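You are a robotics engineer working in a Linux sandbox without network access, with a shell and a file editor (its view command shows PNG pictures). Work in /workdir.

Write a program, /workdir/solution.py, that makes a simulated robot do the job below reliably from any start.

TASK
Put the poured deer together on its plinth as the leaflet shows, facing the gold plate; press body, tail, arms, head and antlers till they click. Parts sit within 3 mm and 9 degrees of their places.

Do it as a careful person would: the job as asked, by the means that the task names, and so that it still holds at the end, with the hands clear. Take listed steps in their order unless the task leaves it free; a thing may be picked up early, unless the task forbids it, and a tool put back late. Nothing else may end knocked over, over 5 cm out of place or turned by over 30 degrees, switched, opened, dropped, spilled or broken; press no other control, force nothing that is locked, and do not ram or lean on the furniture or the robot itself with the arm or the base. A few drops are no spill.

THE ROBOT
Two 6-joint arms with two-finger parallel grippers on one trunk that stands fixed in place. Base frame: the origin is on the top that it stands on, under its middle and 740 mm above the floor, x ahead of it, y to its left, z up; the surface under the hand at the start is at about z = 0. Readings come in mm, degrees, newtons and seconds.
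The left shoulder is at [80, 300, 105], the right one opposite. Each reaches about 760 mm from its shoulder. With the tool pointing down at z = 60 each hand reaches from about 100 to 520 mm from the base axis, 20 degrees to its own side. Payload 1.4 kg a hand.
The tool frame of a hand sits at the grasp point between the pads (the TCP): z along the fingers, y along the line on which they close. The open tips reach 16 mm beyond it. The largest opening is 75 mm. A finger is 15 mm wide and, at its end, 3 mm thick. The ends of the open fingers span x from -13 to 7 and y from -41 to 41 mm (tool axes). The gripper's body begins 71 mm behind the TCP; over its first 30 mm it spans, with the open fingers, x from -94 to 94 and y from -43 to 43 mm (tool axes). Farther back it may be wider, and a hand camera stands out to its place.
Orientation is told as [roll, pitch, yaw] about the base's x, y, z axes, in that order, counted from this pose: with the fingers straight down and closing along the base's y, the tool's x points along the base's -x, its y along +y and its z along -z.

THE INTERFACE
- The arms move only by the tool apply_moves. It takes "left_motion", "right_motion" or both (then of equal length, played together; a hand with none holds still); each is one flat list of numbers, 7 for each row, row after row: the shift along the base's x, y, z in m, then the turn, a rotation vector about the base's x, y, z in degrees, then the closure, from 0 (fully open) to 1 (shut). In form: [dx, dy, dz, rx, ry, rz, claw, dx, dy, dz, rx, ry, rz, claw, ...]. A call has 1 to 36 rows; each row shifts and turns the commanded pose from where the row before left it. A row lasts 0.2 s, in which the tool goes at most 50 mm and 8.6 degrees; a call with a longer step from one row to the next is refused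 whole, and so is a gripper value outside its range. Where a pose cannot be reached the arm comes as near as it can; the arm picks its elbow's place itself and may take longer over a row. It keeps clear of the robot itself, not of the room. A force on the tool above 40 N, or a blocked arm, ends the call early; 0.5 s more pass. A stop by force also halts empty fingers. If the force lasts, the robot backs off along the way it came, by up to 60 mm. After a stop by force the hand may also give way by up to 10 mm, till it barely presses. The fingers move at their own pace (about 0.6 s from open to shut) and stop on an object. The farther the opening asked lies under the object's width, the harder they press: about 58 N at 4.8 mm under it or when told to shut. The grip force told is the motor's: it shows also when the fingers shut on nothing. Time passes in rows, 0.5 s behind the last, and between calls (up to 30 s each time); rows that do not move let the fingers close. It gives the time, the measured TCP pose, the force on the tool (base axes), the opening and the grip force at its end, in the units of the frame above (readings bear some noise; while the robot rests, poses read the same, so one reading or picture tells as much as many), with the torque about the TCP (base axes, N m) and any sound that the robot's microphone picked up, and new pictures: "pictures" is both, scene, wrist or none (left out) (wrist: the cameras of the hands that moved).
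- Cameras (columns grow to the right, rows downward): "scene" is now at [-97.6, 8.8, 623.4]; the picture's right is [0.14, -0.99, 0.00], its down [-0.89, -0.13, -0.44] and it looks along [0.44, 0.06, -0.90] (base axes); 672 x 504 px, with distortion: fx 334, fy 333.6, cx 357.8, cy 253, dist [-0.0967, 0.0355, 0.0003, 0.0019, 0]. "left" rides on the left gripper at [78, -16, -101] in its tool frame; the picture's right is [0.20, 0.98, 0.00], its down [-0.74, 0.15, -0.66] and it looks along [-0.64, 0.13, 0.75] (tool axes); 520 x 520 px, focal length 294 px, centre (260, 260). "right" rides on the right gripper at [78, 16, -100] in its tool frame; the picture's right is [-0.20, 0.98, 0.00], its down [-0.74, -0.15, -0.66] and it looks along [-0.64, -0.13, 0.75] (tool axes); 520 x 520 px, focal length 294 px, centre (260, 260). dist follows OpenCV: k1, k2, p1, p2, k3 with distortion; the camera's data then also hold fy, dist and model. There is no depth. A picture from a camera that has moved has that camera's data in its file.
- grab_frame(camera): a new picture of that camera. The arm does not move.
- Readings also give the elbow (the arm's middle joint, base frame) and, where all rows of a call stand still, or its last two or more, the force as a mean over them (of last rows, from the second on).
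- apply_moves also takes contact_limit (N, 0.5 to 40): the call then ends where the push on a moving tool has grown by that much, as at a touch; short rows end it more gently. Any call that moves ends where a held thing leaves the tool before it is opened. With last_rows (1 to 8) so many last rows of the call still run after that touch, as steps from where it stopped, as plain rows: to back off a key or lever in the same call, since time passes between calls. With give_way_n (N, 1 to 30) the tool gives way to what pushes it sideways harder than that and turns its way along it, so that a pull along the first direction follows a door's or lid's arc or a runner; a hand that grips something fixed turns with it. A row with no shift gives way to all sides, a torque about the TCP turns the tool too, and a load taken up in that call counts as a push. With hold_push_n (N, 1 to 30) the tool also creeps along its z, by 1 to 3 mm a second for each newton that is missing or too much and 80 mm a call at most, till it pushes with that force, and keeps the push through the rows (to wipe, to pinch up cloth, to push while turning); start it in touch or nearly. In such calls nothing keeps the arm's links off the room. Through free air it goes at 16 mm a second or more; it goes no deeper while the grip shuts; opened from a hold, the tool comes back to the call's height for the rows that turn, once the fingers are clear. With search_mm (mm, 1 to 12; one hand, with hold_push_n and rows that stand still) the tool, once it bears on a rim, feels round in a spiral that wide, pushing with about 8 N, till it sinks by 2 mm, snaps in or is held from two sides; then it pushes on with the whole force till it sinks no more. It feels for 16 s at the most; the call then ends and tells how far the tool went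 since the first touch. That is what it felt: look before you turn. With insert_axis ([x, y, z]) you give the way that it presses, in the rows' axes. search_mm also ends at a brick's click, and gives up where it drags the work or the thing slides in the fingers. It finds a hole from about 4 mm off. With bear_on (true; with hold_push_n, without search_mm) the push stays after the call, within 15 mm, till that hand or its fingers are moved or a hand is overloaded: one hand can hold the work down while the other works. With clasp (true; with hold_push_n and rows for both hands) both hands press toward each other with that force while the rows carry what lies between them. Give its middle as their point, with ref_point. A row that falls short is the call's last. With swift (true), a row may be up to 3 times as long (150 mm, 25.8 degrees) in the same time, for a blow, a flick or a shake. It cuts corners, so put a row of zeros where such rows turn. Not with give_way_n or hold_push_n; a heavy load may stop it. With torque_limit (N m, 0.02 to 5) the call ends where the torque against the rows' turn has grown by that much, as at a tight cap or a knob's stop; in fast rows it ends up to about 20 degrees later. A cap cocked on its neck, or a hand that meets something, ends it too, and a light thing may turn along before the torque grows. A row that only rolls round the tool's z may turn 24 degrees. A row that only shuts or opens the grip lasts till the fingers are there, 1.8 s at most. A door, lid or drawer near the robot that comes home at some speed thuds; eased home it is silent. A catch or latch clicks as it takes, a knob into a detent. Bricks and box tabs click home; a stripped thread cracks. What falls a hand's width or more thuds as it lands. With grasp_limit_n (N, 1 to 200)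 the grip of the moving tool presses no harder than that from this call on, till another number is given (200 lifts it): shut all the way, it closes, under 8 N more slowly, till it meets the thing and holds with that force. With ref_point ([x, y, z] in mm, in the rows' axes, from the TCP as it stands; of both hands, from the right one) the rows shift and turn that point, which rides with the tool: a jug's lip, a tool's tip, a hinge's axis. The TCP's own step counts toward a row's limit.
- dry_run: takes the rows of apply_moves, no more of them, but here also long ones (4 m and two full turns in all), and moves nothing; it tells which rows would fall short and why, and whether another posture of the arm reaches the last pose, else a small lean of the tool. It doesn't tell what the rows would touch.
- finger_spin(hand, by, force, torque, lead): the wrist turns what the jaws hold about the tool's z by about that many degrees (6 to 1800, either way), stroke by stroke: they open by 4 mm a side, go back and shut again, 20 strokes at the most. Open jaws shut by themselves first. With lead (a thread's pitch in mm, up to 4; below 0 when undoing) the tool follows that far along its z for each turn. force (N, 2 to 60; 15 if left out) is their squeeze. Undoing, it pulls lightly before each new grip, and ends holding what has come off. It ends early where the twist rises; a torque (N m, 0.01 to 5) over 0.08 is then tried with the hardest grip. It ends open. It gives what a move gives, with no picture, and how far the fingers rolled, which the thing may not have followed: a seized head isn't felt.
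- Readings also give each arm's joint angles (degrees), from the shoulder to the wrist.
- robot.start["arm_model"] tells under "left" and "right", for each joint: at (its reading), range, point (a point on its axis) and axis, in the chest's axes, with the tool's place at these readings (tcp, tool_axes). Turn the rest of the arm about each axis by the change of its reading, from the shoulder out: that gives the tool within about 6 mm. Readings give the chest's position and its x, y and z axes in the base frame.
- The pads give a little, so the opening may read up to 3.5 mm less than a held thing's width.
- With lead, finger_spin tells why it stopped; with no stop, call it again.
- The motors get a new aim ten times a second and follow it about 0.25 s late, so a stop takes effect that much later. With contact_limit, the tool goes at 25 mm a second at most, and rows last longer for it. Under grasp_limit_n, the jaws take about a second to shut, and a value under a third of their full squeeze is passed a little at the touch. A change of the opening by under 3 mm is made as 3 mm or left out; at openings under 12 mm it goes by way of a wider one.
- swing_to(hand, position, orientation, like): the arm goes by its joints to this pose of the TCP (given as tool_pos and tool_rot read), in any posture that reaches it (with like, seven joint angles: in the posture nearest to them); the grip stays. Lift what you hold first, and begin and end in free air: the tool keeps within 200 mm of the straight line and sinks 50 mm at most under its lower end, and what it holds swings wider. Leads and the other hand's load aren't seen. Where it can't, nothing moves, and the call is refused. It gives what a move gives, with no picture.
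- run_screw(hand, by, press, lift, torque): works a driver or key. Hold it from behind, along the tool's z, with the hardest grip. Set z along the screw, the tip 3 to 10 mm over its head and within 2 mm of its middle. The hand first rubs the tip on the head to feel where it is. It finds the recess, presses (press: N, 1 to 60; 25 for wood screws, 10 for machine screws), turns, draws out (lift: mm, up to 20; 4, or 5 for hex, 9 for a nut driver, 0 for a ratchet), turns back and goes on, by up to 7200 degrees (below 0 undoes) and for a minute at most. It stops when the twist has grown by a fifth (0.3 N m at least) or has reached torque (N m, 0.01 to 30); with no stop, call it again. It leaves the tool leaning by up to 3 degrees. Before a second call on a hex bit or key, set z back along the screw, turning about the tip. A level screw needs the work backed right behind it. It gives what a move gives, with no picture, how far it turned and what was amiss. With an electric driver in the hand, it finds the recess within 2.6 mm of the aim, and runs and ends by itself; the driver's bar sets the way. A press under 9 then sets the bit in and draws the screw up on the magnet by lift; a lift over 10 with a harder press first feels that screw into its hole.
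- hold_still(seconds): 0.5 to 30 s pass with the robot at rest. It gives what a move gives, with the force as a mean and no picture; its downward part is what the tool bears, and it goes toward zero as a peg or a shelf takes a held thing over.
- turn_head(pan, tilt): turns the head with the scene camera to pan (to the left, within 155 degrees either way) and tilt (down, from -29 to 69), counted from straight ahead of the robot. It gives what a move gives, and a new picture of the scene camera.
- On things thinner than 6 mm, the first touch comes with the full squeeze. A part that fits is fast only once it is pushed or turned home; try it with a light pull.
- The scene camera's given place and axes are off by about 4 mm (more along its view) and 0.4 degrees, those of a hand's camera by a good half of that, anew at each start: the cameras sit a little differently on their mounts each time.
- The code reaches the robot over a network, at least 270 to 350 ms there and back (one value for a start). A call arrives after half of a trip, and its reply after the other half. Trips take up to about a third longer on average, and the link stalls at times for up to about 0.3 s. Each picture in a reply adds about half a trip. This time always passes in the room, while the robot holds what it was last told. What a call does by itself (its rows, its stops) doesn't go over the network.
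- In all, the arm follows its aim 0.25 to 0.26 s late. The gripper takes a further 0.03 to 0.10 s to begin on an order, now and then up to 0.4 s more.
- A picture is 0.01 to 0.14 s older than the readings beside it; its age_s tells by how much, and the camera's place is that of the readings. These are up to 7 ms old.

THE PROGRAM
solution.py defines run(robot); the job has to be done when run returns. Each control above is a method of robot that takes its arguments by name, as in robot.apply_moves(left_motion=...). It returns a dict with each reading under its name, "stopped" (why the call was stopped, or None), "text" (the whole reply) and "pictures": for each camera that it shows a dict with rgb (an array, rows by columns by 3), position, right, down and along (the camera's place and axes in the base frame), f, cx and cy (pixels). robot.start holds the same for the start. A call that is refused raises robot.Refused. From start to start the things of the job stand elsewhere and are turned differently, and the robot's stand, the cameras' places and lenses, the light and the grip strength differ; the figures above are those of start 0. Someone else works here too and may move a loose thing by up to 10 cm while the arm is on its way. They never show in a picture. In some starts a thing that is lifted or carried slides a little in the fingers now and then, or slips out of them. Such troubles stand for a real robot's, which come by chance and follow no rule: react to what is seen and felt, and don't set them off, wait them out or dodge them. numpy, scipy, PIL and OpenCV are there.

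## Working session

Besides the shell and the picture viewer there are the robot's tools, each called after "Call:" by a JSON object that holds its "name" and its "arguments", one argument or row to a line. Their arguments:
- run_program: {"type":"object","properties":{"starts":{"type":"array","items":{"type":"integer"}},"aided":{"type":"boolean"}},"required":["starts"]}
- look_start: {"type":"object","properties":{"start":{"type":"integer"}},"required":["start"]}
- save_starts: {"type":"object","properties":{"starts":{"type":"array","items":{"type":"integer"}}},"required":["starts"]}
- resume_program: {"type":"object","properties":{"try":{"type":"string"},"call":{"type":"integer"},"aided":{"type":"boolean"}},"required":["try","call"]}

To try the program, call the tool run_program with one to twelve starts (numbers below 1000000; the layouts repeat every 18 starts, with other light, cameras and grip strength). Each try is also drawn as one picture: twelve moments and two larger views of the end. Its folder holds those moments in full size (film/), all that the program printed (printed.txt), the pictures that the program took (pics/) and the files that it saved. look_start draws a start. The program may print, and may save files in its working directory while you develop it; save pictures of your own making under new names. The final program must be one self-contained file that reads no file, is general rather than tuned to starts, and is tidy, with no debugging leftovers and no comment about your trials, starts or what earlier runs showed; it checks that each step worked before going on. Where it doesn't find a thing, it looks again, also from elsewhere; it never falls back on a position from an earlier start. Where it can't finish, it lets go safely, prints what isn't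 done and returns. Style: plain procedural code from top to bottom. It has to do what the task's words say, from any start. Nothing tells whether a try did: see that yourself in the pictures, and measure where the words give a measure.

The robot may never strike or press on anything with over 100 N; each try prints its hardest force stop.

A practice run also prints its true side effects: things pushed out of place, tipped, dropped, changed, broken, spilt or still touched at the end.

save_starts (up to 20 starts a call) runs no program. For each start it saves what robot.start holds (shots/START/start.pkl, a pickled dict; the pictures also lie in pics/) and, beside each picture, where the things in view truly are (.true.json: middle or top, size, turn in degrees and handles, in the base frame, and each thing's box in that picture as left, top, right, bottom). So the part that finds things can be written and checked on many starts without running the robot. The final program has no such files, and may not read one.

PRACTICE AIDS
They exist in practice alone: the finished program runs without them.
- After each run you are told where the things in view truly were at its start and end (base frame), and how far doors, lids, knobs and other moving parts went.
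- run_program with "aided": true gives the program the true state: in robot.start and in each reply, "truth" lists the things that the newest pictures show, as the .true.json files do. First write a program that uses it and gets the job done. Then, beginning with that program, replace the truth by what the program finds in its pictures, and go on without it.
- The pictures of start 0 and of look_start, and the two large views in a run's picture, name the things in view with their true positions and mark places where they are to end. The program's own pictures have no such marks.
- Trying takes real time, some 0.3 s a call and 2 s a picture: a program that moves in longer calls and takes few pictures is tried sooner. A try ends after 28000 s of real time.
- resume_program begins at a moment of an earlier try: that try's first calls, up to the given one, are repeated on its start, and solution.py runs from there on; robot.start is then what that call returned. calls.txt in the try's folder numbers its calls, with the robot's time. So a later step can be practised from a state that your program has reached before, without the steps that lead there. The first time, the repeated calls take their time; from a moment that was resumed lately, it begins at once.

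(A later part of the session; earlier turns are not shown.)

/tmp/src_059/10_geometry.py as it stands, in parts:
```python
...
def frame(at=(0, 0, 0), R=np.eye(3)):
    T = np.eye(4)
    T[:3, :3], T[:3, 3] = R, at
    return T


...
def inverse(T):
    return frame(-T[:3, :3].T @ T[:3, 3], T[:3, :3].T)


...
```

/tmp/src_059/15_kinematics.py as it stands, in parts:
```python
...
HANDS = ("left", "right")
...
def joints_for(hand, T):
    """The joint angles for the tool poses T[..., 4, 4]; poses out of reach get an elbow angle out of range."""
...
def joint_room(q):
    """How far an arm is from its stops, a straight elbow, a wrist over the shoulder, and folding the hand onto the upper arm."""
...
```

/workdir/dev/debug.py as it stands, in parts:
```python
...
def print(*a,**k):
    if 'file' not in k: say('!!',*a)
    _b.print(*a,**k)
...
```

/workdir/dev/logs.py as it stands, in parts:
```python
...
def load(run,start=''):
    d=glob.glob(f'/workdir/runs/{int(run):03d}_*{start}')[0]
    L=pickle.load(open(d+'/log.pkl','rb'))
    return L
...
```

```bash
cd /workdir && cat src/80_handling.py
```

```text
# ---------------------------------------------------------------- handling parts

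GRIP_N, FULL_GRIP, TOUCH_N, WIGGLE_N, MOST_N = 40, 200, 5, 6, 35
PUSHES = (12, 17, 22, 27, 31, 35, 39, 43)
TWISTS = (0, 3, 6, 2, -2, -6, -2, 3, 0)
SEATED_DOUBT = (0.25, 0.25, 0.25, 0.7, 0.7, 1.5)
LET_GO_DOUBT = (1, 1, 1.5, 3, 3, 3)
SHAKEN_DOUBT = (0.2, 0.2, 0, 0, 0, 3)
FEELERS = ((0, 0), (0, 0), (0, 0), (1.2, 0), (-1.2, 0), (0, 1.2), (0, -1.2))


def line_up(robot, hand, name, grasp, cameras):
    """Correct the pose of the open fingers round a part. A fingertip that has landed on it is lifted off first."""
    look(robot, *cameras)
    if hands[hand]["force"] > TOUCH_N:
        settle(robot, hand, backed(pose_of(name) @ grasp, BACK_OFF / 2), 1.2)
    settle(robot, hand, pose_of(name) @ grasp, 0.7)
    if np.linalg.norm(difference(pose_of(name) @ grasp, pose_of(hand))[:3]) > 3:
        raise Trouble(f"the {hand} hand does not get round the {name}")


def reach_for(robot, hand, name, grasp, width, cameras):
    """Bring the open fingers round a part, steering by pictures."""
    open_in_the_clear(robot, hand, width + 2 * FINGER_GAP)
    add_doubt(bottom_of(name), HELD_DOUBT / 2 if things[name]["on"] in HANDS else MOVED_DOUBT)
    for back in (BACK_OFF + 45, BACK_OFF):
        q = joints_at(hand, backed(pose_of(name) @ grasp, back))
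        if back == BACK_OFF or room_at(hand, q) > 3 and free_gaps(hand, q[None], hands[hand]["width"])[0] > 8:
            travel(robot, hand, q)
            expect(look(robot, *cameras), name)
    for back, within in ((BACK_OFF, 1.2), (BACK_OFF / 2, 2.2)):
        settle(robot, hand, backed(pose_of(name) @ grasp, back), within)
        glide(robot, hand, backed(pose_of(name) @ grasp, back - BACK_OFF / 2), 7)
    line_up(robot, hand, name, grasp, cameras)


def grip(robot, hand, name, grasp, width):
    """Shut the fingers on a part. Tells whether they feel the width that it has there; else they open again."""
    pose = inverse(pose_of(hand)) @ pose_of(name)
    hands[hand]["closure"] = 1.0
    drive(robot, hand, [REST], grasp_limit_n=GRIP_N)
    if not max(width - 5.5, 2) < hands[hand]["width"] < width + 1.7:
        set_opening(robot, hand, max(width, hands[hand]["width"]) + 2 * FINGER_GAP)
        return False
    place_thing(name, hand, frame((0, -(pose @ grasp)[1, 3], 0)) @ pose, HELD_DOUBT)
    things[name].update(width=width, fallen=False)
    return True


def take_hold(robot, hand, name, grasp, width, cameras):
    """Reach for a part and grip it, a second time where the hand has crept off as the fingers shut."""
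    reach_for(robot, hand, name, grasp, width, cameras)
    aimed = pose_of(hand)
    if grip(robot, hand, name, grasp, width):
        return
    if np.linalg.norm(difference(aimed, pose_of(hand))[:3]) > 1.5:
        add_doubt(bottom_of(name), MOVED_DOUBT / 2)
        line_up(robot, hand, name, grasp, cameras)
        if grip(robot, hand, name, grasp, width):
            return
    raise Trouble(f"the fingers missed the {name}")


def let_go(robot, hand, width):
    set_opening(robot, hand, width + 2 * FINGER_GAP)
    back_away(robot, hand)


def pick(robot, name, plan):
    hand, lift, stood = plan["hand"], lift_for(name), (things[name]["on"], things[name]["pose"])
    park(robot, other(hand))
    take_hold(robot, hand, name, plan["grasp"], plan["width"], [hand])
    start = pose_of(hand)
    glide(robot, hand, raised(start, lift + 2), 5)
    seen = look(robot, hand)
    if stood[0] == "rack" and "rack" not in seen:
        lower(robot, hand, lambda height: raised(start, height + 5))
        place_thing(name, *stood, LET_GO_DOUBT)
        let_go(robot, hand, plan["width"])
        raise Trouble(f"the rack came up with the {name}")
    expect(seen, name)


def hand_over(robot, name, plan):
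    giver, taker = plan["hand"], plan["to"]
    park(robot, taker)
    travel(robot, giver, joints_at(giver, plan["pose"] @ plan["grasp"]))
    take_hold(robot, taker, name, plan["hold"], plan["span"], HANDS)
    let_go(robot, giver, plan["width"])
    expect(look(robot, *HANDS), name)


def hidden_shares(hand, name, rays):
    """For each of the rays, the share of a held part that other things or its hand hide from that side."""
    points = apply(pose_of(name), skin(name)[::len(skin(name)) // 40])
    sight = points[None, :, None] - rays[:, None, None] * np.arange(3, 90, 3)[:, None]
    sight = np.concatenate([sight, np.zeros(sight.shape[:3] + (1,))], -1).reshape(-1, sight.shape[2], 4)
    gaps = np.minimum(gaps_to_things(sight, poses_without(name), 2), gaps_to_arm(sight, hand, joints_now(hand)[None], hands[hand]["width"]))
    return (gaps < 0).reshape(len(rays), -1).mean(1)


def post_watcher(robot, hand, name, on, poses):
    """Bring the other hand's camera to watch a part from the side while the hand goes through the poses. Gives the cameras."""
    point, own = pose_of(name)[:3, 3] - 4 * UP, pose_of((hand, "camera"))[:3, 3]
    sides = np.array([about(2, azimuth) @ about(1, dip)[:, 0] for azimuth in range(0, 360, 12) for dip in (14, 26, 40, 55)])
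    hidden = hidden_shares(hand, name, sides)

    def dislike(rays):
        shunned = 2 * (rays @ unit(point - own)) ** 2 + 1.5 * (rays @ poses[0][:3, 1]) ** 2
        return from_above(22)(rays) + shunned + 5 * hidden[np.argmax(rays @ sides.T, 1)]

    q = viewing_joints(other(hand), point, 150, dislike, [name, on], [joints_at(hand, T) for T in poses])
    if q is None or route(other(hand), q) is None:
        return [hand]
    travel(robot, other(hand), q)
    return list(HANDS)


def lower(robot, hand, goal):
    """Lower the hand through the poses goal(height) until it meets resistance. Gives the height that is left."""
    level = (pose_of(hand) - goal(0))[2, 3]
    while True:
        target = level - 12 if level > 17 else -6
        reply = drive(robot, hand, steps_along(hand, straight_line(hand, goal(target), 1.5)), contact_limit=TOUCH_N)
        before, level = level, (pose_of(hand) - goal(0))[2, 3]
        if reply["stopped"]:
            return level
        if target < 0 or level > before - 6:
            drive(robot, hand, [np.r_[0, 0, max(level - target - 2, 0), 0, 0, 0]])
            return level


def pressing_pose(hand, T, point, force, give=1):
    """The pose to ask for so that the tool, read at T, presses straight down at its point; with give 0, the pose then read.

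    The joints are springs: to press with a force, each is told to go on by as much as that force bends it.
    """
    q = joints_for(hand, T)
    torques = push_torques(hand, q, point)
    return tool_at(hand, q + force * (give * torques / JOINT_SPRINGS + np.r_[0, arm_error(hand)[SAG] * torques[1:5], 0]))


def lean_on(robot, hand, point, before, after, rows, **options):
    """Go from one state, a pose and a downward force, toward another.

    Gives the reply, the state that was reached, and how far the point then lies from where that state has it.
    """
    way = difference(after[0], before[0])
    states = [(nudged(before[0], share * way), before[1] + share * (after[1] - before[1])) for share in np.linspace(0, 1, rows + 1)]
    reply = drive(robot, hand, steps_through([pressing_pose(hand, T, point, force) for T, force in states]), **options)
    state = states[rows_played(reply, rows)]
    return reply, state, apply(hands[hand]["read"], point) - apply(pressing_pose(hand, state[0], point, state[1], 0), point)


def wiggle(robot, hand, name, zeal):
    """Twist a part that sticks at the mouth of its hole to and fro under a light push, until it sinks; with more zeal, farther."""
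    start, point = hands[hand]["read"], things[name]["pose"][:3, 3]
    axis, state = frame(apply(start, point)), (start, 0)
    for twist in np.multiply(TWISTS, zeal):
        twisted = axis @ standing(0, 0, 0, twist) @ inverse(axis) @ start
        if twist and joint_room(joints_for(hand, twisted)) < 3:
            continue
        reply, state, drift = lean_on(robot, hand, point, state, (twisted, WIGGLE_N), 3)
        if reply["stopped"]:
            return
        if drift[2] < -2 * zeal:
            break
    lean_on(robot, hand, point, state, (raised(state[0], min(drift[2], 0)), 0), 3)


def insert(robot, hand, name, goal, level, deep_enough, cameras):
    """Line a held part up over its place by pictures and lower it in; where it sticks, try again a little aside."""
    for tried, feeler in enumerate(FEELERS):
        aside = frame(pose_of(name)[:3, :2] @ feeler * (1, 1, 0))
        for _ in range(3):
            settle(robot, hand, aside @ goal(level + 3), 0.6)
            expect(look(robot, *cameras), name)
            if np.linalg.norm(difference(aside @ goal(level + 3), pose_of(hand))[:2]) < 1:
                break
        if name == "head":  # no time is to be lost once it bears on its catch, which shakes the loose collar round
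            park(robot, other(hand))
        level = lower(robot, hand, lambda height: aside @ goal(height))
        if level > deep_enough:
            wiggle(robot, hand, name, 2.2 if tried > 1 and kind_of(name) in PEGGED else 1)
            bottom = raised(pose_of(hand), (goal(0) - pose_of(hand))[2, 3])
            level = lower(robot, hand, lambda height: raised(bottom, height))
        if level < deep_enough:
            return
        add_doubt(name, HELD_DOUBT / 2)
        add_doubt("plinth", MOVED_DOUBT / 2)
    raise Trouble(f"the {name} does not go in")


def push_down(robot, hand, name):
    """Push a held part straight down, harder and harder, until it clicks or the arm gives in."""
    start, point = hands[hand]["read"], things[name]["pose"][:3, 3]
    state, sunk = (start, 0), 0
    for force in np.unique(np.minimum(PUSHES, hardest_push(hand, joints_for(hand, start), point))):
        reply, state, drift = lean_on(robot, hand, point, state, (raised(start, -sunk), force), 5, grasp_limit_n=FULL_GRIP)
        if reply["stopped"] or drift[2] > 4.5:
            return
        sunk = np.clip(sunk - drift[2], 0, CATCH[kind_of(name)] + 3)
        if has_clicked(name) or state[1] < force or np.hypot(*drift[:2]) > 6 or hands[hand]["force"] > MOST_N:
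            break
    lean_on(robot, hand, point, state, (raised(start, -sunk), 2), 10)


def press(robot, hand, name):
    """Press a held part in its place. Where it doesn't click, make sure that it is still there before it is let go."""
    park(robot, other(hand))
    push_down(robot, hand, name)
    if things["collar"]["on"] == "body":
        add_doubt("collar", SHAKEN_DOUBT)
    if not has_clicked(name) and not (name in look(robot, hand) and sits_in_place(name)):
        raise Trouble(f"the {name} does not go in")


def has_clicked(name):
    return belief["clicks"] > things[name].get("clicks before", np.inf)


def leave(robot, hand, name, on, cameras):
    """Let go of a part that has been set down, and see how it stands."""
    width = things[name]["width"]
    add_doubt(name, HELD_DOUBT)
    if on:
        add_doubt(bottom_of(on), MOVED_DOUBT / 2)
    if has_clicked(name):
        place_thing(name, *PLACES[name], SEATED_DOUBT)
    look(robot, *cameras)
    if not has_clicked(name):
        place_thing(name, on, inverse(pose_of(on)) @ pose_of(name), LET_GO_DOUBT)
    let_go(robot, hand, width)
    add_doubt(bottom_of(name), MOVED_DOUBT / 2)
    seen = look(robot, *cameras)
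    if not has_clicked(name):
        expect(seen, name)


def put(robot, name, plan):
    """Set a held part down on the table, in the rack or in its place."""
    hand, on, pose = plan["hand"], plan["to"], plan["pose"]
    mouth = MOUTH[kind_of(name)] if on else 0
    catch = CATCH.get(kind_of(name), 0) if on and on == PLACES[name][0] else 0
    seat = PLACES[name][1] if catch else pose

    def goal(height):
        return raised(pose_of(on) @ seat, height) @ inverse(things[name]["pose"])

    park(robot, other(hand))
    add_doubt(name, HELD_DOUBT / 2)
    if on:
        add_doubt(bottom_of(on), MOVED_DOUBT)
    least_bend = min(joints_at(hand, goal(mouth))[ELBOW] - 5, LEAST_BEND)
    for height in (mouth + 45, mouth + 7):
        q = joints_at(hand, goal(height))
        if height == mouth + 7 or room_at(hand, q) > 3 and free_gaps(hand, q[None], hands[hand]["width"])[0] > 12:
            travel(robot, hand, q)
            expect(look(robot, hand), name, on)
        lowest = arm_balls(hand, joints_at(hand, goal(catch))[None], hands[hand]["width"])
        if gaps_to_things(lowest, poses_without(name))[0] < -1:
            raise Trouble(f"the {name} has slid too far in the fingers")
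        if joints_at(hand, goal(mouth))[ELBOW] < least_bend:
            raise Trouble(f"the {hand} arm would have to stretch farther than planned")
    cameras = [hand]
    if on:
        cameras = post_watcher(robot, hand, name, on, [*map(goal, np.linspace(mouth + 7, 0, 3)), backed(goal(0), BACK_OFF)])
    insert(robot, hand, name, goal, mouth, catch + 2.2 if on else 5, cameras)
    if catch and np.allclose(pose, seat) and not has_clicked(name):
        press(robot, hand, name)
        cameras = [hand]
    leave(robot, hand, name, on, cameras)
    if on == "rack":
        place_thing(name, on, pose, POST_DOUBT)
    elif on is None and pose[2, 2] > 0.99:
        place_thing(name, None, standing(*pose_of(name)[:2, 3], 0, heading(pose_of(name)[:3, 0])), table_doubt(name, pose, 2))


def press_home(robot, name, plan):
    """Take a new hold of a part that stands in its place, and press it."""
    hand, host = plan["hand"], things[name]["on"]
    park(robot, other(hand))
    take_hold(robot, hand, name, plan["grasp"], plan["width"], [hand])
    press(robot, hand, name)
    leave(robot, hand, name, host, [hand])
    if not has_clicked(name):
        raise Trouble(f"the {name} does not click")


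def shove(robot, name, plan):
    """Push a part over the table with the fingertips."""
    hand = plan["hand"]
    park(robot, other(hand))
    reach_for(robot, hand, name, plan["grasp"], SHOVING_WIDTH, [hand])
    start = pose_of(hand)
    drive(robot, hand, steps_along(hand, straight_line(hand, frame(plan["shift"]) @ start, 4)), contact_limit=2 * TOUCH_N)
    place_thing(name, None, frame((pose_of(hand) - start)[:3, 3] * (1, 1, 0)) @ pose_of(name), FALLEN_DOUBT)
    things[name]["fallen"] = True
    back_away(robot, hand)


def lay_down(robot, hand):
    """Set what a hand holds down, whichever way up it hangs: right under it where it is low over the table, else on a clear spot."""
    name = held_by(hand)
    corners, width = apply(things[name]["pose"], SHAPES[name]["corners"]), things[name]["width"]
    poses = [frame((*spot, 0), tool_axes(heading(spot - arm_base(hand)[:2]), tilt)) for tilt, spot in product((0, 25, 50), free_spots(name))]
    if apply(pose_of(hand), corners)[:, 2].min() < 3 * LIFT:
        poses.insert(0, pose_of(hand))
    for T in poses:
        T = raised(T, -min(apply(T, corners)[:, 2].min(), apply(T, (0, 0, 16))[2]))
        q = joints_at(hand, np.array([raised(T, LIFT), raised(T, -6), backed(T, BACK_OFF)]))
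        if room_at(hand, q).min() > 4 and free_gaps(hand, q[:1], width + 2 * FINGER_GAP)[0] > 8:
            travel(robot, hand, q[0])
            lower(robot, hand, lambda height: raised(T, height))
            mark_fallen(name)
            let_go(robot, hand, width)
            return
    raise Trouble(f"there is no room to put the {name} down")
```

```bash
cd /workdir && ls runs/059_start368/ runs/059_start368/film && ls runs/059_start368/pics | tail -30 && tail -5 runs/059_start368/calls.txt
```

```text
runs/059_start368/:
calls.txt
film
film.png
pics
printed.txt
solution.py

runs/059_start368/film:
00_0s.png
01_18s.png
02_56s.png
03_78s.png
04_104s.png
05_119s.png
06_153s.png
07_195s.png
08_240s.png
09_304s.png
10_388s.png
11_453s.png
083_left.json
083_left.png
090_scene.json
090_scene.png
092_left.json
092_left.png
094_scene.json
094_scene.png
096_left.json
096_left.png
098_left.json
098_left.png
101_left.json
101_left.png
105_left.json
105_left.png
107_left.json
107_left.png
112_left.json
112_left.png
117_left.json
117_left.png
122_left.json
122_left.png
122_right.json
122_right.png
125_left.json
125_left.png
125_right.json
125_right.png
144 448.6 s apply_moves
145 449.8 s apply_moves
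146 450.8 s apply_moves
147 451.9 s apply_moves
148 452.9 s apply_moves
```

View /workdir/runs/059_start368/film.png

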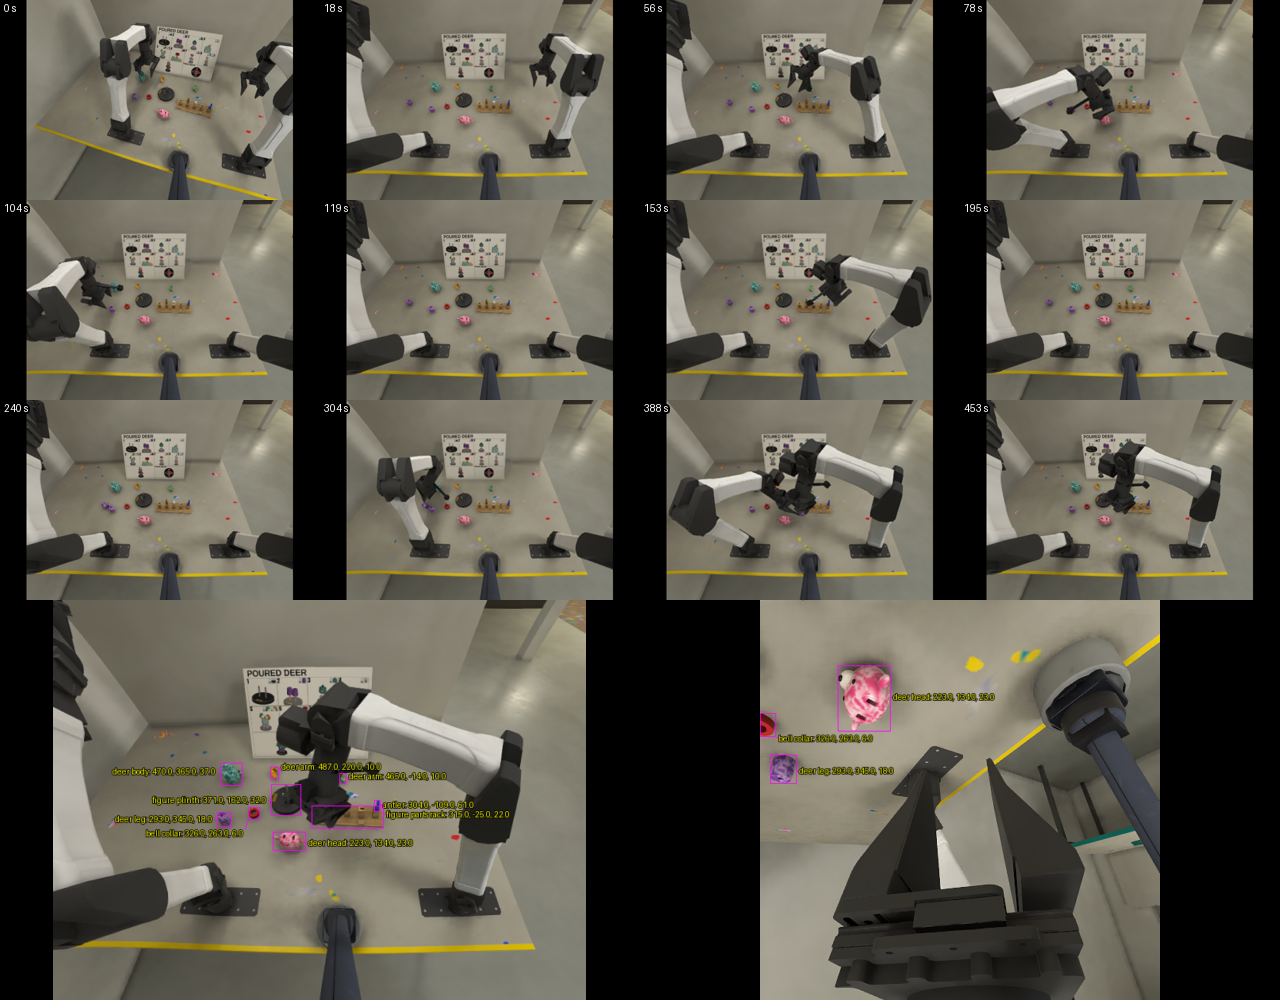

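```bash
cd /workdir && cat runs/059_start368/pics/122_right.json | head -c 900; echo; cat runs/059_start368/pics/125_right.json | head -c 600; echo; cat dev/base.py; cat > solution.py <<'EOF'
def run(robot):
    s = robot.start
    for k in s:
        if k not in ("pictures", "arm_model", "text"):
            print(k, s[k])
    print(s["text"][:1500])
    for h in ("right",):
        print(s.get("arm_model", {}).get(h))
EOF
```

```text
{"position": [227.0, -143.8, 249.3], "right": [-0.4573, -0.5531, -0.6964], "down": [-0.7236, -0.224, 0.653], "along": [-0.5172, 0.8024, -0.2978], "f": 293.7, "cx": 260.0, "cy": 260.0, "age_s": 0.038}
{"position": [248.0, -82.7, 253.8], "right": [-0.7946, -0.5832, 0.1691], "down": [-0.1093, 0.4115, 0.9049], "along": [-0.5973, 0.7004, -0.3907], "f": 293.7, "cx": 260.0, "cy": 260.0, "age_s": 0.043}
import pickle,sys,json,time,glob,os
for f in sorted(glob.glob('/workdir/src/*.py')): exec(compile(open(f).read(),f,'exec'))
exec(open('/workdir/dev/util.py').read())
np.set_printoptions(precision=2, suppress=True, linewidth=180)
```

Call:
{"name": "resume_program", "arguments": {
  "try": "059_start368",
  "call": 106
}}

```text
start 368: the program ran to its end; ended at 390 s after 0 calls; force stops 0; side effects: deer leg0 is still touched; picture: runs/060_start368/film.png
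truly, at the start (base frame, mm): figure plinth middle [371.0, 162.0, 32.0], turned 173.0 degrees; deer leg middle [293.0, 345.0, 18.0], turned 11.0 degrees; bell collar middle [326.0, 263.0, 6.0], turned 120.0 degrees; deer body middle [470.0, 365.0, 37.0], turned -139.0 degrees; deer head middle [223.0, 134.0, 23.0], turned 82.0 degrees; deer tail middle [319.0, -25.0, 51.0], turned -93.0 degrees; deer arm middle [487.0, 220.0, 10.0], turned 134.0 degrees; antler middle [310.0, 17.0, 61.0], turned 177.0 degrees; deer arm middle [465.0, -14.0, 10.0], turned -129.0 degrees; antler middle [304.0, -109.0, 61.0], turned -3.0 degrees; figure parts rack middle [315.0, -25.0, 22.0], turned -93.0 degrees; deer leaflet middle [656.0, 103.0, 133.0], turned -91.0 degrees
truly, at the end (base frame, mm): figure plinth middle [371.0, 162.0, 32.0], turned 173.0 degrees; deer leg middle [195.0, 35.0, 154.0], turned -22.0 degrees; deer leg middle [293.0, 345.0, 18.0], turned 11.0 degrees; bell collar middle [326.0, 263.0, 6.0], turned 120.0 degrees; deer body middle [470.0, 365.0, 37.0], turned -139.0 degrees; deer head middle [223.0, 134.0, 23.0], turned 82.0 degrees; deer arm middle [487.0, 220.0, 10.0], turned 134.0 degrees; deer arm middle [465.0, -14.0, 10.0], turned -129.0 degrees; antler middle [304.0, -109.0, 61.0], turned -3.0 degrees; figure parts rack middle [315.0, -25.0, 22.0], turned -93.0 degrees
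stopped None
time_s 389.6
left_tool_pos [195.5, 41.5, 167.1]
left_tool_rot [-34.8, 48.9, 25.9]
left_force [17.4, 26.7, -11.5]
left_torque [-3.89, 1.97, -1.36]
left_grip_width 29.0
left_grip_force 35.0
left_joint angles [28.5, -7.4, 0.0, 127.4, 49.2, 33.4, 76.5]
left_elbow [48.0, 306.9, 366.9]
right_tool_pos [190.2, 23.6, 193.2]
right_tool_rot [4.5, -25.6, 133.2]
right_force [-19.1, -27.5, 8.2]
right_torque [3.73, -1.73, 1.37]
right_grip_width 34.3
right_grip_force 0.0
right_joint angles [62.4, 18.5, 0.0, 66.7, 90.4, 64.3, -70.8]
right_elbow [108.1, -208.1, 354.9]
right joints allow a turn about the tool's z of [0.0, -50.0]
chest position [-0.2, 0.0, 105.0]
chest axes [[1.0, 0.0, 0.0], [0.0, 1.0, 0.0], [0.0, 0.0, 1.0]]
head pan, tilt [-0.1, 54.0]
time_s: 389.6
left_tool_pos: [195.5, 41.5, 167.1]
left_tool_rot: [-34.8, 48.9, 25.9]
left_force: [17.4, 26.7, -11.5]
left_torque: [-3.89, 1.97, -1.36]
left_grip_width: 29.0
left_grip_force: 35.0
left_joint angles: [28.5, -7.4, 0.0, 127.4, 49.2, 33.4, 76.5]
left_elbow: [48.0, 306.9, 366.9]
right_tool_pos: [190.2, 23.6, 193.2]
right_tool_rot: [4.5, -25.6, 133.2]
right_force: [-19.1, -27.5, 8.2]
right_torque: [3.73, -1.73, 1.37]
right_grip_width: 34.3
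right_grip_force: 0.0
right_joint angles: [62.4, 18.5, 0.0, 66.7, 90.4, 64.3, -70.8]
right_elbow: [108.1, -208.1, 354.9]
right joints allow a turn about the tool's z of: [0.0, -50.0]
chest position: [-0.2, 0.0, 105.0]
chest axes: [[1.0, 0.0, 0.0], [0.0, 1.0, 0.0], [0.0, 0.0, 1.0]]
head pan, tilt: [-0.1, 54.0]
{'at': [0.38, 26.31, 0.0, 73.4, 82.02, 89.83, 0.34], 'range': [[-148.0, 173.0], [-88.0, 118.0], [0.0, 0.0], [2.0, 175.0], [-88.0, 88.0], [2.0, 178.0], [-118.0, 118.0]], 'point': [[60.0, -300.0, -40.9], [80.0, -299.8, 0.0], [80.0, -299.8, 0.0], [197.0, -299.1, 236.7], [448.6, -297.4, 254.5], [485.9, -297.2, 179.4], [445.3, -297.4, 145.3]], 'axis': [[0.0, 0.0, 1.0], [-0.0066, 1.0, 0.0], [0.0, 0.0, 0.0], [-0.0066, 1.0, 0.0], [-0.0066, 1.0, 0.0], [-0.9995, -0.0066, 0.0301], [-0.0301, 0.0027, -0.9995]], 'slides': [False, False, False, False, False, False, False], 'tcp': [397.4, -297.0, 15.7], 'tool_axes': [[-0.9995, -0.0006, 0.0301], [-0.0005, 1.0, 0.0027], [-0.0301, 0.0027, -0.9995]]}
```

```bash
cd /workdir && cat > solution.py <<'EOF'
def run(robot):
    s = robot.start
    for k in ("time_s", "stopped", "left_tool_pos", "left_tool_rot", "left_force", "left_joint angles", "right_tool_pos", "right_tool_rot", "right_force", "right_joint angles"):
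        print(k, s[k])
    print([l for l in s["text"].split("\n") if not l.startswith(("left_", "right_", "chest", "head", "time"))])
EOF
cat src/40_belief.py | head -150
```

```text
# ---------------------------------------------------------------- what the robot believes
# One Kalman filter holds the errors of both arms and the poses of all things. Each thing's
# pose is kept relative to what carries it: the table, the plinth, the rack or a hand.

BASE, ZEROS, SAG, MOUNT, WOBBLE = slice(0, 6), slice(6, 12), slice(12, 16), slice(16, 22), slice(22, 28)
ARM_DOUBT = np.r_[6, 6, 4, 0.8, 0.8, 0.8, 1, 1, 1, 2.5, 2.5, 2, 0.03, 0.06, 0.3, 0.5,
                  2.2, 2.2, 2.2, 0.3, 0.3, 0.3, 0.6, 0.6, 0.5, 0.12, 0.12, 0.12]
USUAL_SAG = (0.045, 0.05, 0.5, 0.9)
WIDE_SEARCH = 6

things = {}
hands = {}
belief = {}


def start_belief(reply):
    things.clear()
    slots = np.arange(2 * len(ARM_DOUBT) + 6 * len(SHAPES))
    belief["mean"], belief["cov"] = np.zeros(len(slots)), np.eye(len(slots))
    for number, hand in enumerate(HANDS):
        slot = slots[number * len(ARM_DOUBT):][:len(ARM_DOUBT)]
        read = read_pose(reply, hand)
        mount = inverse(read) @ make_view(reply["pictures"][hand])["pose"]
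        hands[hand] = {"slot": slot, "read": read, "looked": read, "mount": mount,
                       "width": reply[hand + "_grip_width"], "closure": 0.0}
        belief["mean"][slot[SAG]] = USUAL_SAG
        belief["cov"][slot, slot] = ARM_DOUBT ** 2
    belief["slots"] = dict(zip(SHAPES, slots[2 * len(ARM_DOUBT):].reshape(-1, 6)))
    belief["clicks"] = 0


def copy_of_belief():
    return deepcopy((things, hands, belief))


def return_to(copy):
    for now, then in zip((things, hands, belief), deepcopy(copy)):
        now.clear()
        now.update(then)


def read_pose(reply, hand):
    R = Rotation.from_euler("xyz", reply[hand + "_tool_rot"], degrees=True).as_matrix()
    return frame(reply[hand + "_tool_pos"], R @ FINGERS_DOWN)


def bent_joints(hand, q, error):
    return error[ZEROS] + np.r_[0, error[SAG] * gravity_load(hand, q), 0]


def base_error(hand, error):
    return nudged(frame(arm_base(hand)), error[BASE]) @ frame(-arm_base(hand))


def true_tool(hand, x):
    """Where the tool is, given where it is read and the arm's errors."""
    error = x[hands[hand]["slot"]]
    q = joints_for(hand, hands[hand]["read"])
    return nudged(base_error(hand, error) @ tool_at(hand, q + bent_joints(hand, q, error)), error[WOBBLE])


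def arm_error(hand):
    return belief["mean"][hands[hand]["slot"]]


def joints_at(hand, T):
    """The true joint angles at which the tool truly is at T[..., 4, 4]."""
    return joints_for(hand, inverse(base_error(hand, arm_error(hand))) @ nudged(T, -arm_error(hand)[WOBBLE]))


def reading_at(hand, q):
    """The pose that is read when the joints truly are at q."""
    return tool_at(hand, q - bent_joints(hand, q - bent_joints(hand, q, arm_error(hand)), arm_error(hand)))


def pose_of(name, x=None):
    """The pose of a thing, of a hand's tool, or of a hand's camera, which is named (hand, "camera")."""
    x = belief["mean"] if x is None else x
    if name is None:
        return np.eye(4)
    if name in HANDS:
        return true_tool(name, x)
    if isinstance(name, tuple):
        hand = hands[name[0]]
        return true_tool(name[0], x) @ nudged(hand["mount"], x[hand["slot"]][MOUNT])
    return pose_of(things[name]["on"], x) @ nudged(things[name]["pose"], x[belief["slots"][name]])


def poses_without(*names):
    return {name: pose_of(name) for name in things if name not in names}


def bottom_of(name):
    """The thing that carries the named one and is carried by no other thing."""
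    return bottom_of(things[name]["on"]) if things[name]["on"] in things else name


def stack_on(name):
    """A thing, and with one that no other thing carries, all that it bears."""
    return [thing for thing in things if name in (thing, bottom_of(thing))]


def slots_of(name):
    if name is None:
        return np.zeros(0, int)
    if name in HANDS or isinstance(name, tuple):
        return hands[name if name in HANDS else name[0]]["slot"]
    return np.r_[belief["slots"][name], slots_of(things[name]["on"])]


def pose_slopes(name):
    """How the pose changes with each entry of the belief: shift and turn about the base frame's origin."""
    if name in things:
        slopes = pose_slopes(things[name]["on"])
        varied = belief["slots"][name]
    else:
        slopes = np.zeros((6, len(belief["mean"])))
        varied = slots_of(name)
    back = inverse(pose_of(name))
    for i in varied:
        x = belief["mean"].copy()
        x[i] += 0.01
        D = pose_of(name, x) @ back
        slopes[:, i] = np.r_[D[:3, 3], D[2, 1], D[0, 2], D[1, 0]] / 0.01
    return slopes


def place_thing(name, on, pose, doubt):
    """Forget what was known of a thing and put it at pose on its carrier."""
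    things[name] = {**things.get(name, {}), "on": on, "pose": pose}
    slot = belief["slots"][name]
    belief["mean"][slot] = belief["cov"][slot] = belief["cov"][:, slot] = 0
    belief["cov"][slot, slot] = np.square(doubt)


def add_doubt(name, doubt):
    slot = belief["slots"][name]
    belief["cov"][slot, slot] += np.square(doubt)


def fade_wobble(hand):
    """What the model of the arm leaves unexplained changes as the arm moves on."""
    step = difference(hands[hand]["read"], hands[hand]["looked"])
    kept = 0.97 * np.exp(-np.linalg.norm(step * (1, 1, 1, 3, 3, 3)) / 150)
    slot = hands[hand]["slot"][WOBBLE]
    belief["mean"][slot] *= kept
    belief["cov"][slot] *= kept
    belief["cov"][:, slot] *= kept
    belief["cov"][slot, slot] += (1 - kept ** 2) * ARM_DOUBT[WOBBLE] ** 2
    hands[hand]["looked"] = hands[hand]["read"]
```

Call:
{"name": "resume_program", "arguments": {
  "try": "059_start368",
  "call": 101
}}

```text
start 368: the program ran to its end; ended at 384 s after 0 calls; force stops 0; side effects: deer leg0 is still touched; picture: runs/061_start368/film.png
truly, at the start (base frame, mm): figure plinth middle [371.0, 162.0, 32.0], turned 173.0 degrees; deer leg middle [293.0, 345.0, 18.0], turned 11.0 degrees; bell collar middle [326.0, 263.0, 6.0], turned 120.0 degrees; deer body middle [470.0, 365.0, 37.0], turned -139.0 degrees; deer head middle [223.0, 134.0, 23.0], turned 82.0 degrees; deer tail middle [319.0, -25.0, 51.0], turned -93.0 degrees; deer arm middle [487.0, 220.0, 10.0], turned 134.0 degrees; antler middle [310.0, 17.0, 61.0], turned 177.0 degrees; deer arm middle [465.0, -14.0, 10.0], turned -129.0 degrees; antler middle [304.0, -109.0, 61.0], turned -3.0 degrees; figure parts rack middle [315.0, -25.0, 22.0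], turned -93.0 degrees; deer leaflet middle [656.0, 103.0, 133.0], turned -91.0 degrees
truly, at the end (base frame, mm): figure plinth middle [371.0, 162.0, 32.0], turned 173.0 degrees; deer leg middle [188.0, 33.0, 163.0], turned -22.0 degrees; deer leg middle [293.0, 345.0, 18.0], turned 11.0 degrees; bell collar middle [326.0, 263.0, 6.0], turned 120.0 degrees; deer body middle [470.0, 365.0, 37.0], turned -139.0 degrees; deer head middle [223.0, 134.0, 23.0], turned 82.0 degrees; deer arm middle [487.0, 220.0, 10.0], turned 134.0 degrees; antler middle [304.0, -109.0, 61.0], turned -3.0 degrees; figure parts rack middle [315.0, -25.0, 22.0], turned -93.0 degrees
time_s 383.4
stopped None
left_tool_pos [189.2, 39.7, 174.8]
left_tool_rot [-35.4, 50.3, 24.6]
left_force [14.0, 24.0, -8.9]
left_joint angles [29.3, -8.1, 0.0, 127.0, 50.4, 32.0, 76.9]
right_tool_pos [188.4, 26.1, 199.9]
right_tool_rot [2.7, -26.5, 135.4]
right_force [-15.6, -24.7, 6.1]
right_joint angles [62.7, 17.9, 0.0, 66.0, 90.4, 64.0, -72.0]
["right joints allow a turn about the tool's z of: [30.0, -50.0]"]
```

Call:
{"name": "resume_program", "arguments": {
  "try": "059_start368",
  "call": 102
}}

```text
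start 368: the program ran to its end; ended at 385 s after 0 calls; force stops 0; side effects: deer leg0 is still touched; picture: runs/062_start368/film.png
truly, at the start (base frame, mm): figure plinth middle [371.0, 162.0, 32.0], turned 173.0 degrees; deer leg middle [293.0, 345.0, 18.0], turned 11.0 degrees; bell collar middle [326.0, 263.0, 6.0], turned 120.0 degrees; deer body middle [470.0, 365.0, 37.0], turned -139.0 degrees; deer head middle [223.0, 134.0, 23.0], turned 82.0 degrees; deer tail middle [319.0, -25.0, 51.0], turned -93.0 degrees; deer arm middle [487.0, 220.0, 10.0], turned 134.0 degrees; antler middle [310.0, 17.0, 61.0], turned 177.0 degrees; deer arm middle [465.0, -14.0, 10.0], turned -129.0 degrees; antler middle [304.0, -109.0, 61.0], turned -3.0 degrees; figure parts rack middle [315.0, -25.0, 22.0], turned -93.0 degrees; deer leaflet middle [656.0, 103.0, 133.0], turned -91.0 degrees
truly, at the end (base frame, mm): figure plinth middle [371.0, 162.0, 32.0], turned 173.0 degrees; deer leg middle [191.0, 34.0, 157.0], turned -22.0 degrees; deer leg middle [293.0, 345.0, 18.0], turned 11.0 degrees; bell collar middle [326.0, 263.0, 6.0], turned 120.0 degrees; deer body middle [470.0, 365.0, 37.0], turned -139.0 degrees; deer head middle [223.0, 134.0, 23.0], turned 82.0 degrees; deer tail middle [319.0, -25.0, 51.0], turned -93.0 degrees; deer arm middle [465.0, -14.0, 10.0], turned -129.0 degrees; antler middle [304.0, -109.0, 61.0], turned -3.0 degrees; figure parts rack middle [315.0, -25.0, 22.0], turned -93.0 degrees
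time_s 384.9
stopped None
left_tool_pos [192.4, 40.5, 170.4]
left_tool_rot [-35.2, 49.5, 25.1]
left_force [16.2, 25.7, -11.8]
left_joint angles [28.9, -7.6, 0.0, 127.3, 49.6, 32.7, 76.5]
right_tool_pos [188.9, 24.5, 196.1]
right_tool_rot [3.9, -26.0, 133.7]
right_force [-17.8, -25.5, 9.9]
right_joint angles [62.6, 18.2, 0.0, 66.5, 90.4, 64.2, -70.8]
["right joints allow a turn about the tool's z of: [0.0, -50.0]"]
```

Call:
{"name": "resume_program", "arguments": {
  "try": "059_start368",
  "call": 104
}}

```text
start 368: the program ran to its end; ended at 388 s after 0 calls; force stops 0; side effects: deer leg0 is still touched; picture: runs/063_start368/film.png
truly, at the start (base frame, mm): figure plinth middle [371.0, 162.0, 32.0], turned 173.0 degrees; deer leg middle [293.0, 345.0, 18.0], turned 11.0 degrees; bell collar middle [326.0, 263.0, 6.0], turned 120.0 degrees; deer body middle [470.0, 365.0, 37.0], turned -139.0 degrees; deer head middle [223.0, 134.0, 23.0], turned 82.0 degrees; deer tail middle [319.0, -25.0, 51.0], turned -93.0 degrees; deer arm middle [487.0, 220.0, 10.0], turned 134.0 degrees; antler middle [310.0, 17.0, 61.0], turned 177.0 degrees; deer arm middle [465.0, -14.0, 10.0], turned -129.0 degrees; antler middle [304.0, -109.0, 61.0], turned -3.0 degrees; figure parts rack middle [315.0, -25.0, 22.0], turned -93.0 degrees; deer leaflet middle [656.0, 103.0, 133.0], turned -91.0 degrees
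truly, at the end (base frame, mm): figure plinth middle [371.0, 162.0, 32.0], turned 173.0 degrees; deer leg middle [195.0, 35.0, 154.0], turned -22.0 degrees; deer leg middle [293.0, 345.0, 18.0], turned 11.0 degrees; bell collar middle [326.0, 263.0, 6.0], turned 120.0 degrees; deer body middle [470.0, 365.0, 37.0], turned -139.0 degrees; deer head middle [223.0, 134.0, 23.0], turned 82.0 degrees; deer tail middle [319.0, -25.0, 51.0], turned -93.0 degrees; deer arm middle [465.0, -14.0, 10.0], turned -129.0 degrees; antler middle [304.0, -109.0, 61.0], turned -3.0 degrees; figure parts rack middle [315.0, -25.0, 22.0], turned -93.0 degrees
time_s 387.5
stopped None
left_tool_pos [195.4, 41.3, 167.3]
left_tool_rot [-34.8, 48.9, 25.8]
left_force [17.5, 26.9, -11.4]
left_joint angles [28.5, -7.4, 0.0, 127.3, 49.2, 33.4, 76.5]
right_tool_pos [190.2, 23.6, 193.3]
right_tool_rot [4.4, -25.7, 133.2]
right_force [-19.2, -27.8, 8.2]
right_joint angles [62.4, 18.5, 0.0, 66.7, 90.4, 64.3, -70.8]
["right joints allow a turn about the tool's z of: [0.0, -50.0]"]
```

```bash
cd /workdir && cat > /tmp/a.py <<'EOF'
exec(open('/workdir/dev/base.py').read())
import json
def cam(p):
    d=json.load(open(p)); R=np.c_[d['right'],d['down'],d['along']]; u,_,v=np.linalg.svd(R); return frame(d['position'],u@v)
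M={'left':frame([78,-16,-101],np.c_[[0.20,0.98,0],[-0.74,0.15,-0.66],[-0.64,0.13,0.75]]),'right':frame([78,16,-100],np.c_[[-0.20,0.98,0],[-0.74,-0.15,-0.66],[-0.64,-0.13,0.75]])}
for h in M:
    u,_,v=np.linalg.svd(M[h][:3,:3]); M[h][:3,:3]=u@v
for n in (112,117,122,125):
    for h in HANDS:
        p=f'/workdir/runs/059_start368/pics/{n:03d}_{h}.json'
        if os.path.exists(p):
            T=cam(p)@inverse(M[h]); q=joints_for(h,T); print(n,h,T[:3,3],q,joint_room(q))
ims=[cv2.imread(f'/workdir/runs/059_start368/pics/{n}_{h}.png') for n in (122,125) for h in HANDS]
cv2.imwrite('/workdir/view/a.png',np.vstack([np.hstack(ims[:2]),np.hstack(ims[2:])]))
EOF
python /tmp/a.py; sed -n 60,104p runs/059_start368/calls.txt | tr '\n' ';'
```

```text
112 left [319.03 390.9   25.31] [ -5.3  -19.91 154.8    5.56 123.18  41.8 ] 8.19514444819896
117 left [318.97 391.18  43.04] [ -5.41 -22.82 151.93  11.22 123.1   41.84] 11.070604258860158
122 left [179.24  34.93 161.36] [ 32.92  -8.56 126.87  50.85  38.16  80.27] 16.15791486096883
122 right [165.17 -39.98 207.61] [ 71.49 -39.02 128.57  41.9   80.96 -86.36] 30.98109024297282
125 left [183.79  37.83 163.03] [ 31.61  -8.53 126.81  50.94  37.48  78.89] 15.48353957699419
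125 right [172.45   4.45 198.69] [ 62.94  13.34  72.32  90.66  63.01 -71.74] -2.6630029697467137
60 219.1 s apply_moves;61 220.6 s apply_moves;62 222.3 s apply_moves;63 223.3 s apply_moves;64 230.7 s apply_moves;65 232.2 s apply_moves;66 233.6 s apply_moves;67 238.1 s apply_moves;68 239.6 s apply_moves;69 239.8 s grab_frame;70 245.8 s apply_moves;71 246.8 s apply_moves;72 252.2 s apply_moves;73 252.6 s grab_frame;74 257.7 s apply_moves;75 258.8 s apply_moves;76 262.8 s apply_moves;77 263.8 s apply_moves;78 270.4 s apply_moves;79 271.4 s apply_moves;80 303.6 s apply_moves;81 306.1 s apply_moves;82 307.1 s apply_moves;83 310.1 s apply_moves;84 311.2 s apply_moves;85 312.7 s apply_moves;86 313.8 s apply_moves;87 314.9 s apply_moves;88 316.6 s apply_moves;89 317.6 s apply_moves;90 319.1 s apply_moves;91 320.8 s apply_moves;92 322.4 s apply_moves;93 323.4 s apply_moves;94 343.4 s apply_moves;95 344.7 s apply_moves;96 350.6 s apply_moves;97 351.7 s apply_moves;98 367.8 s apply_moves;99 368.8 s apply_moves;100 381.8 s apply_moves;101 383.4 s apply_moves;102 384.9 s apply_moves;103 386.3 s apply_moves;104 387.5 s apply_moves;
```

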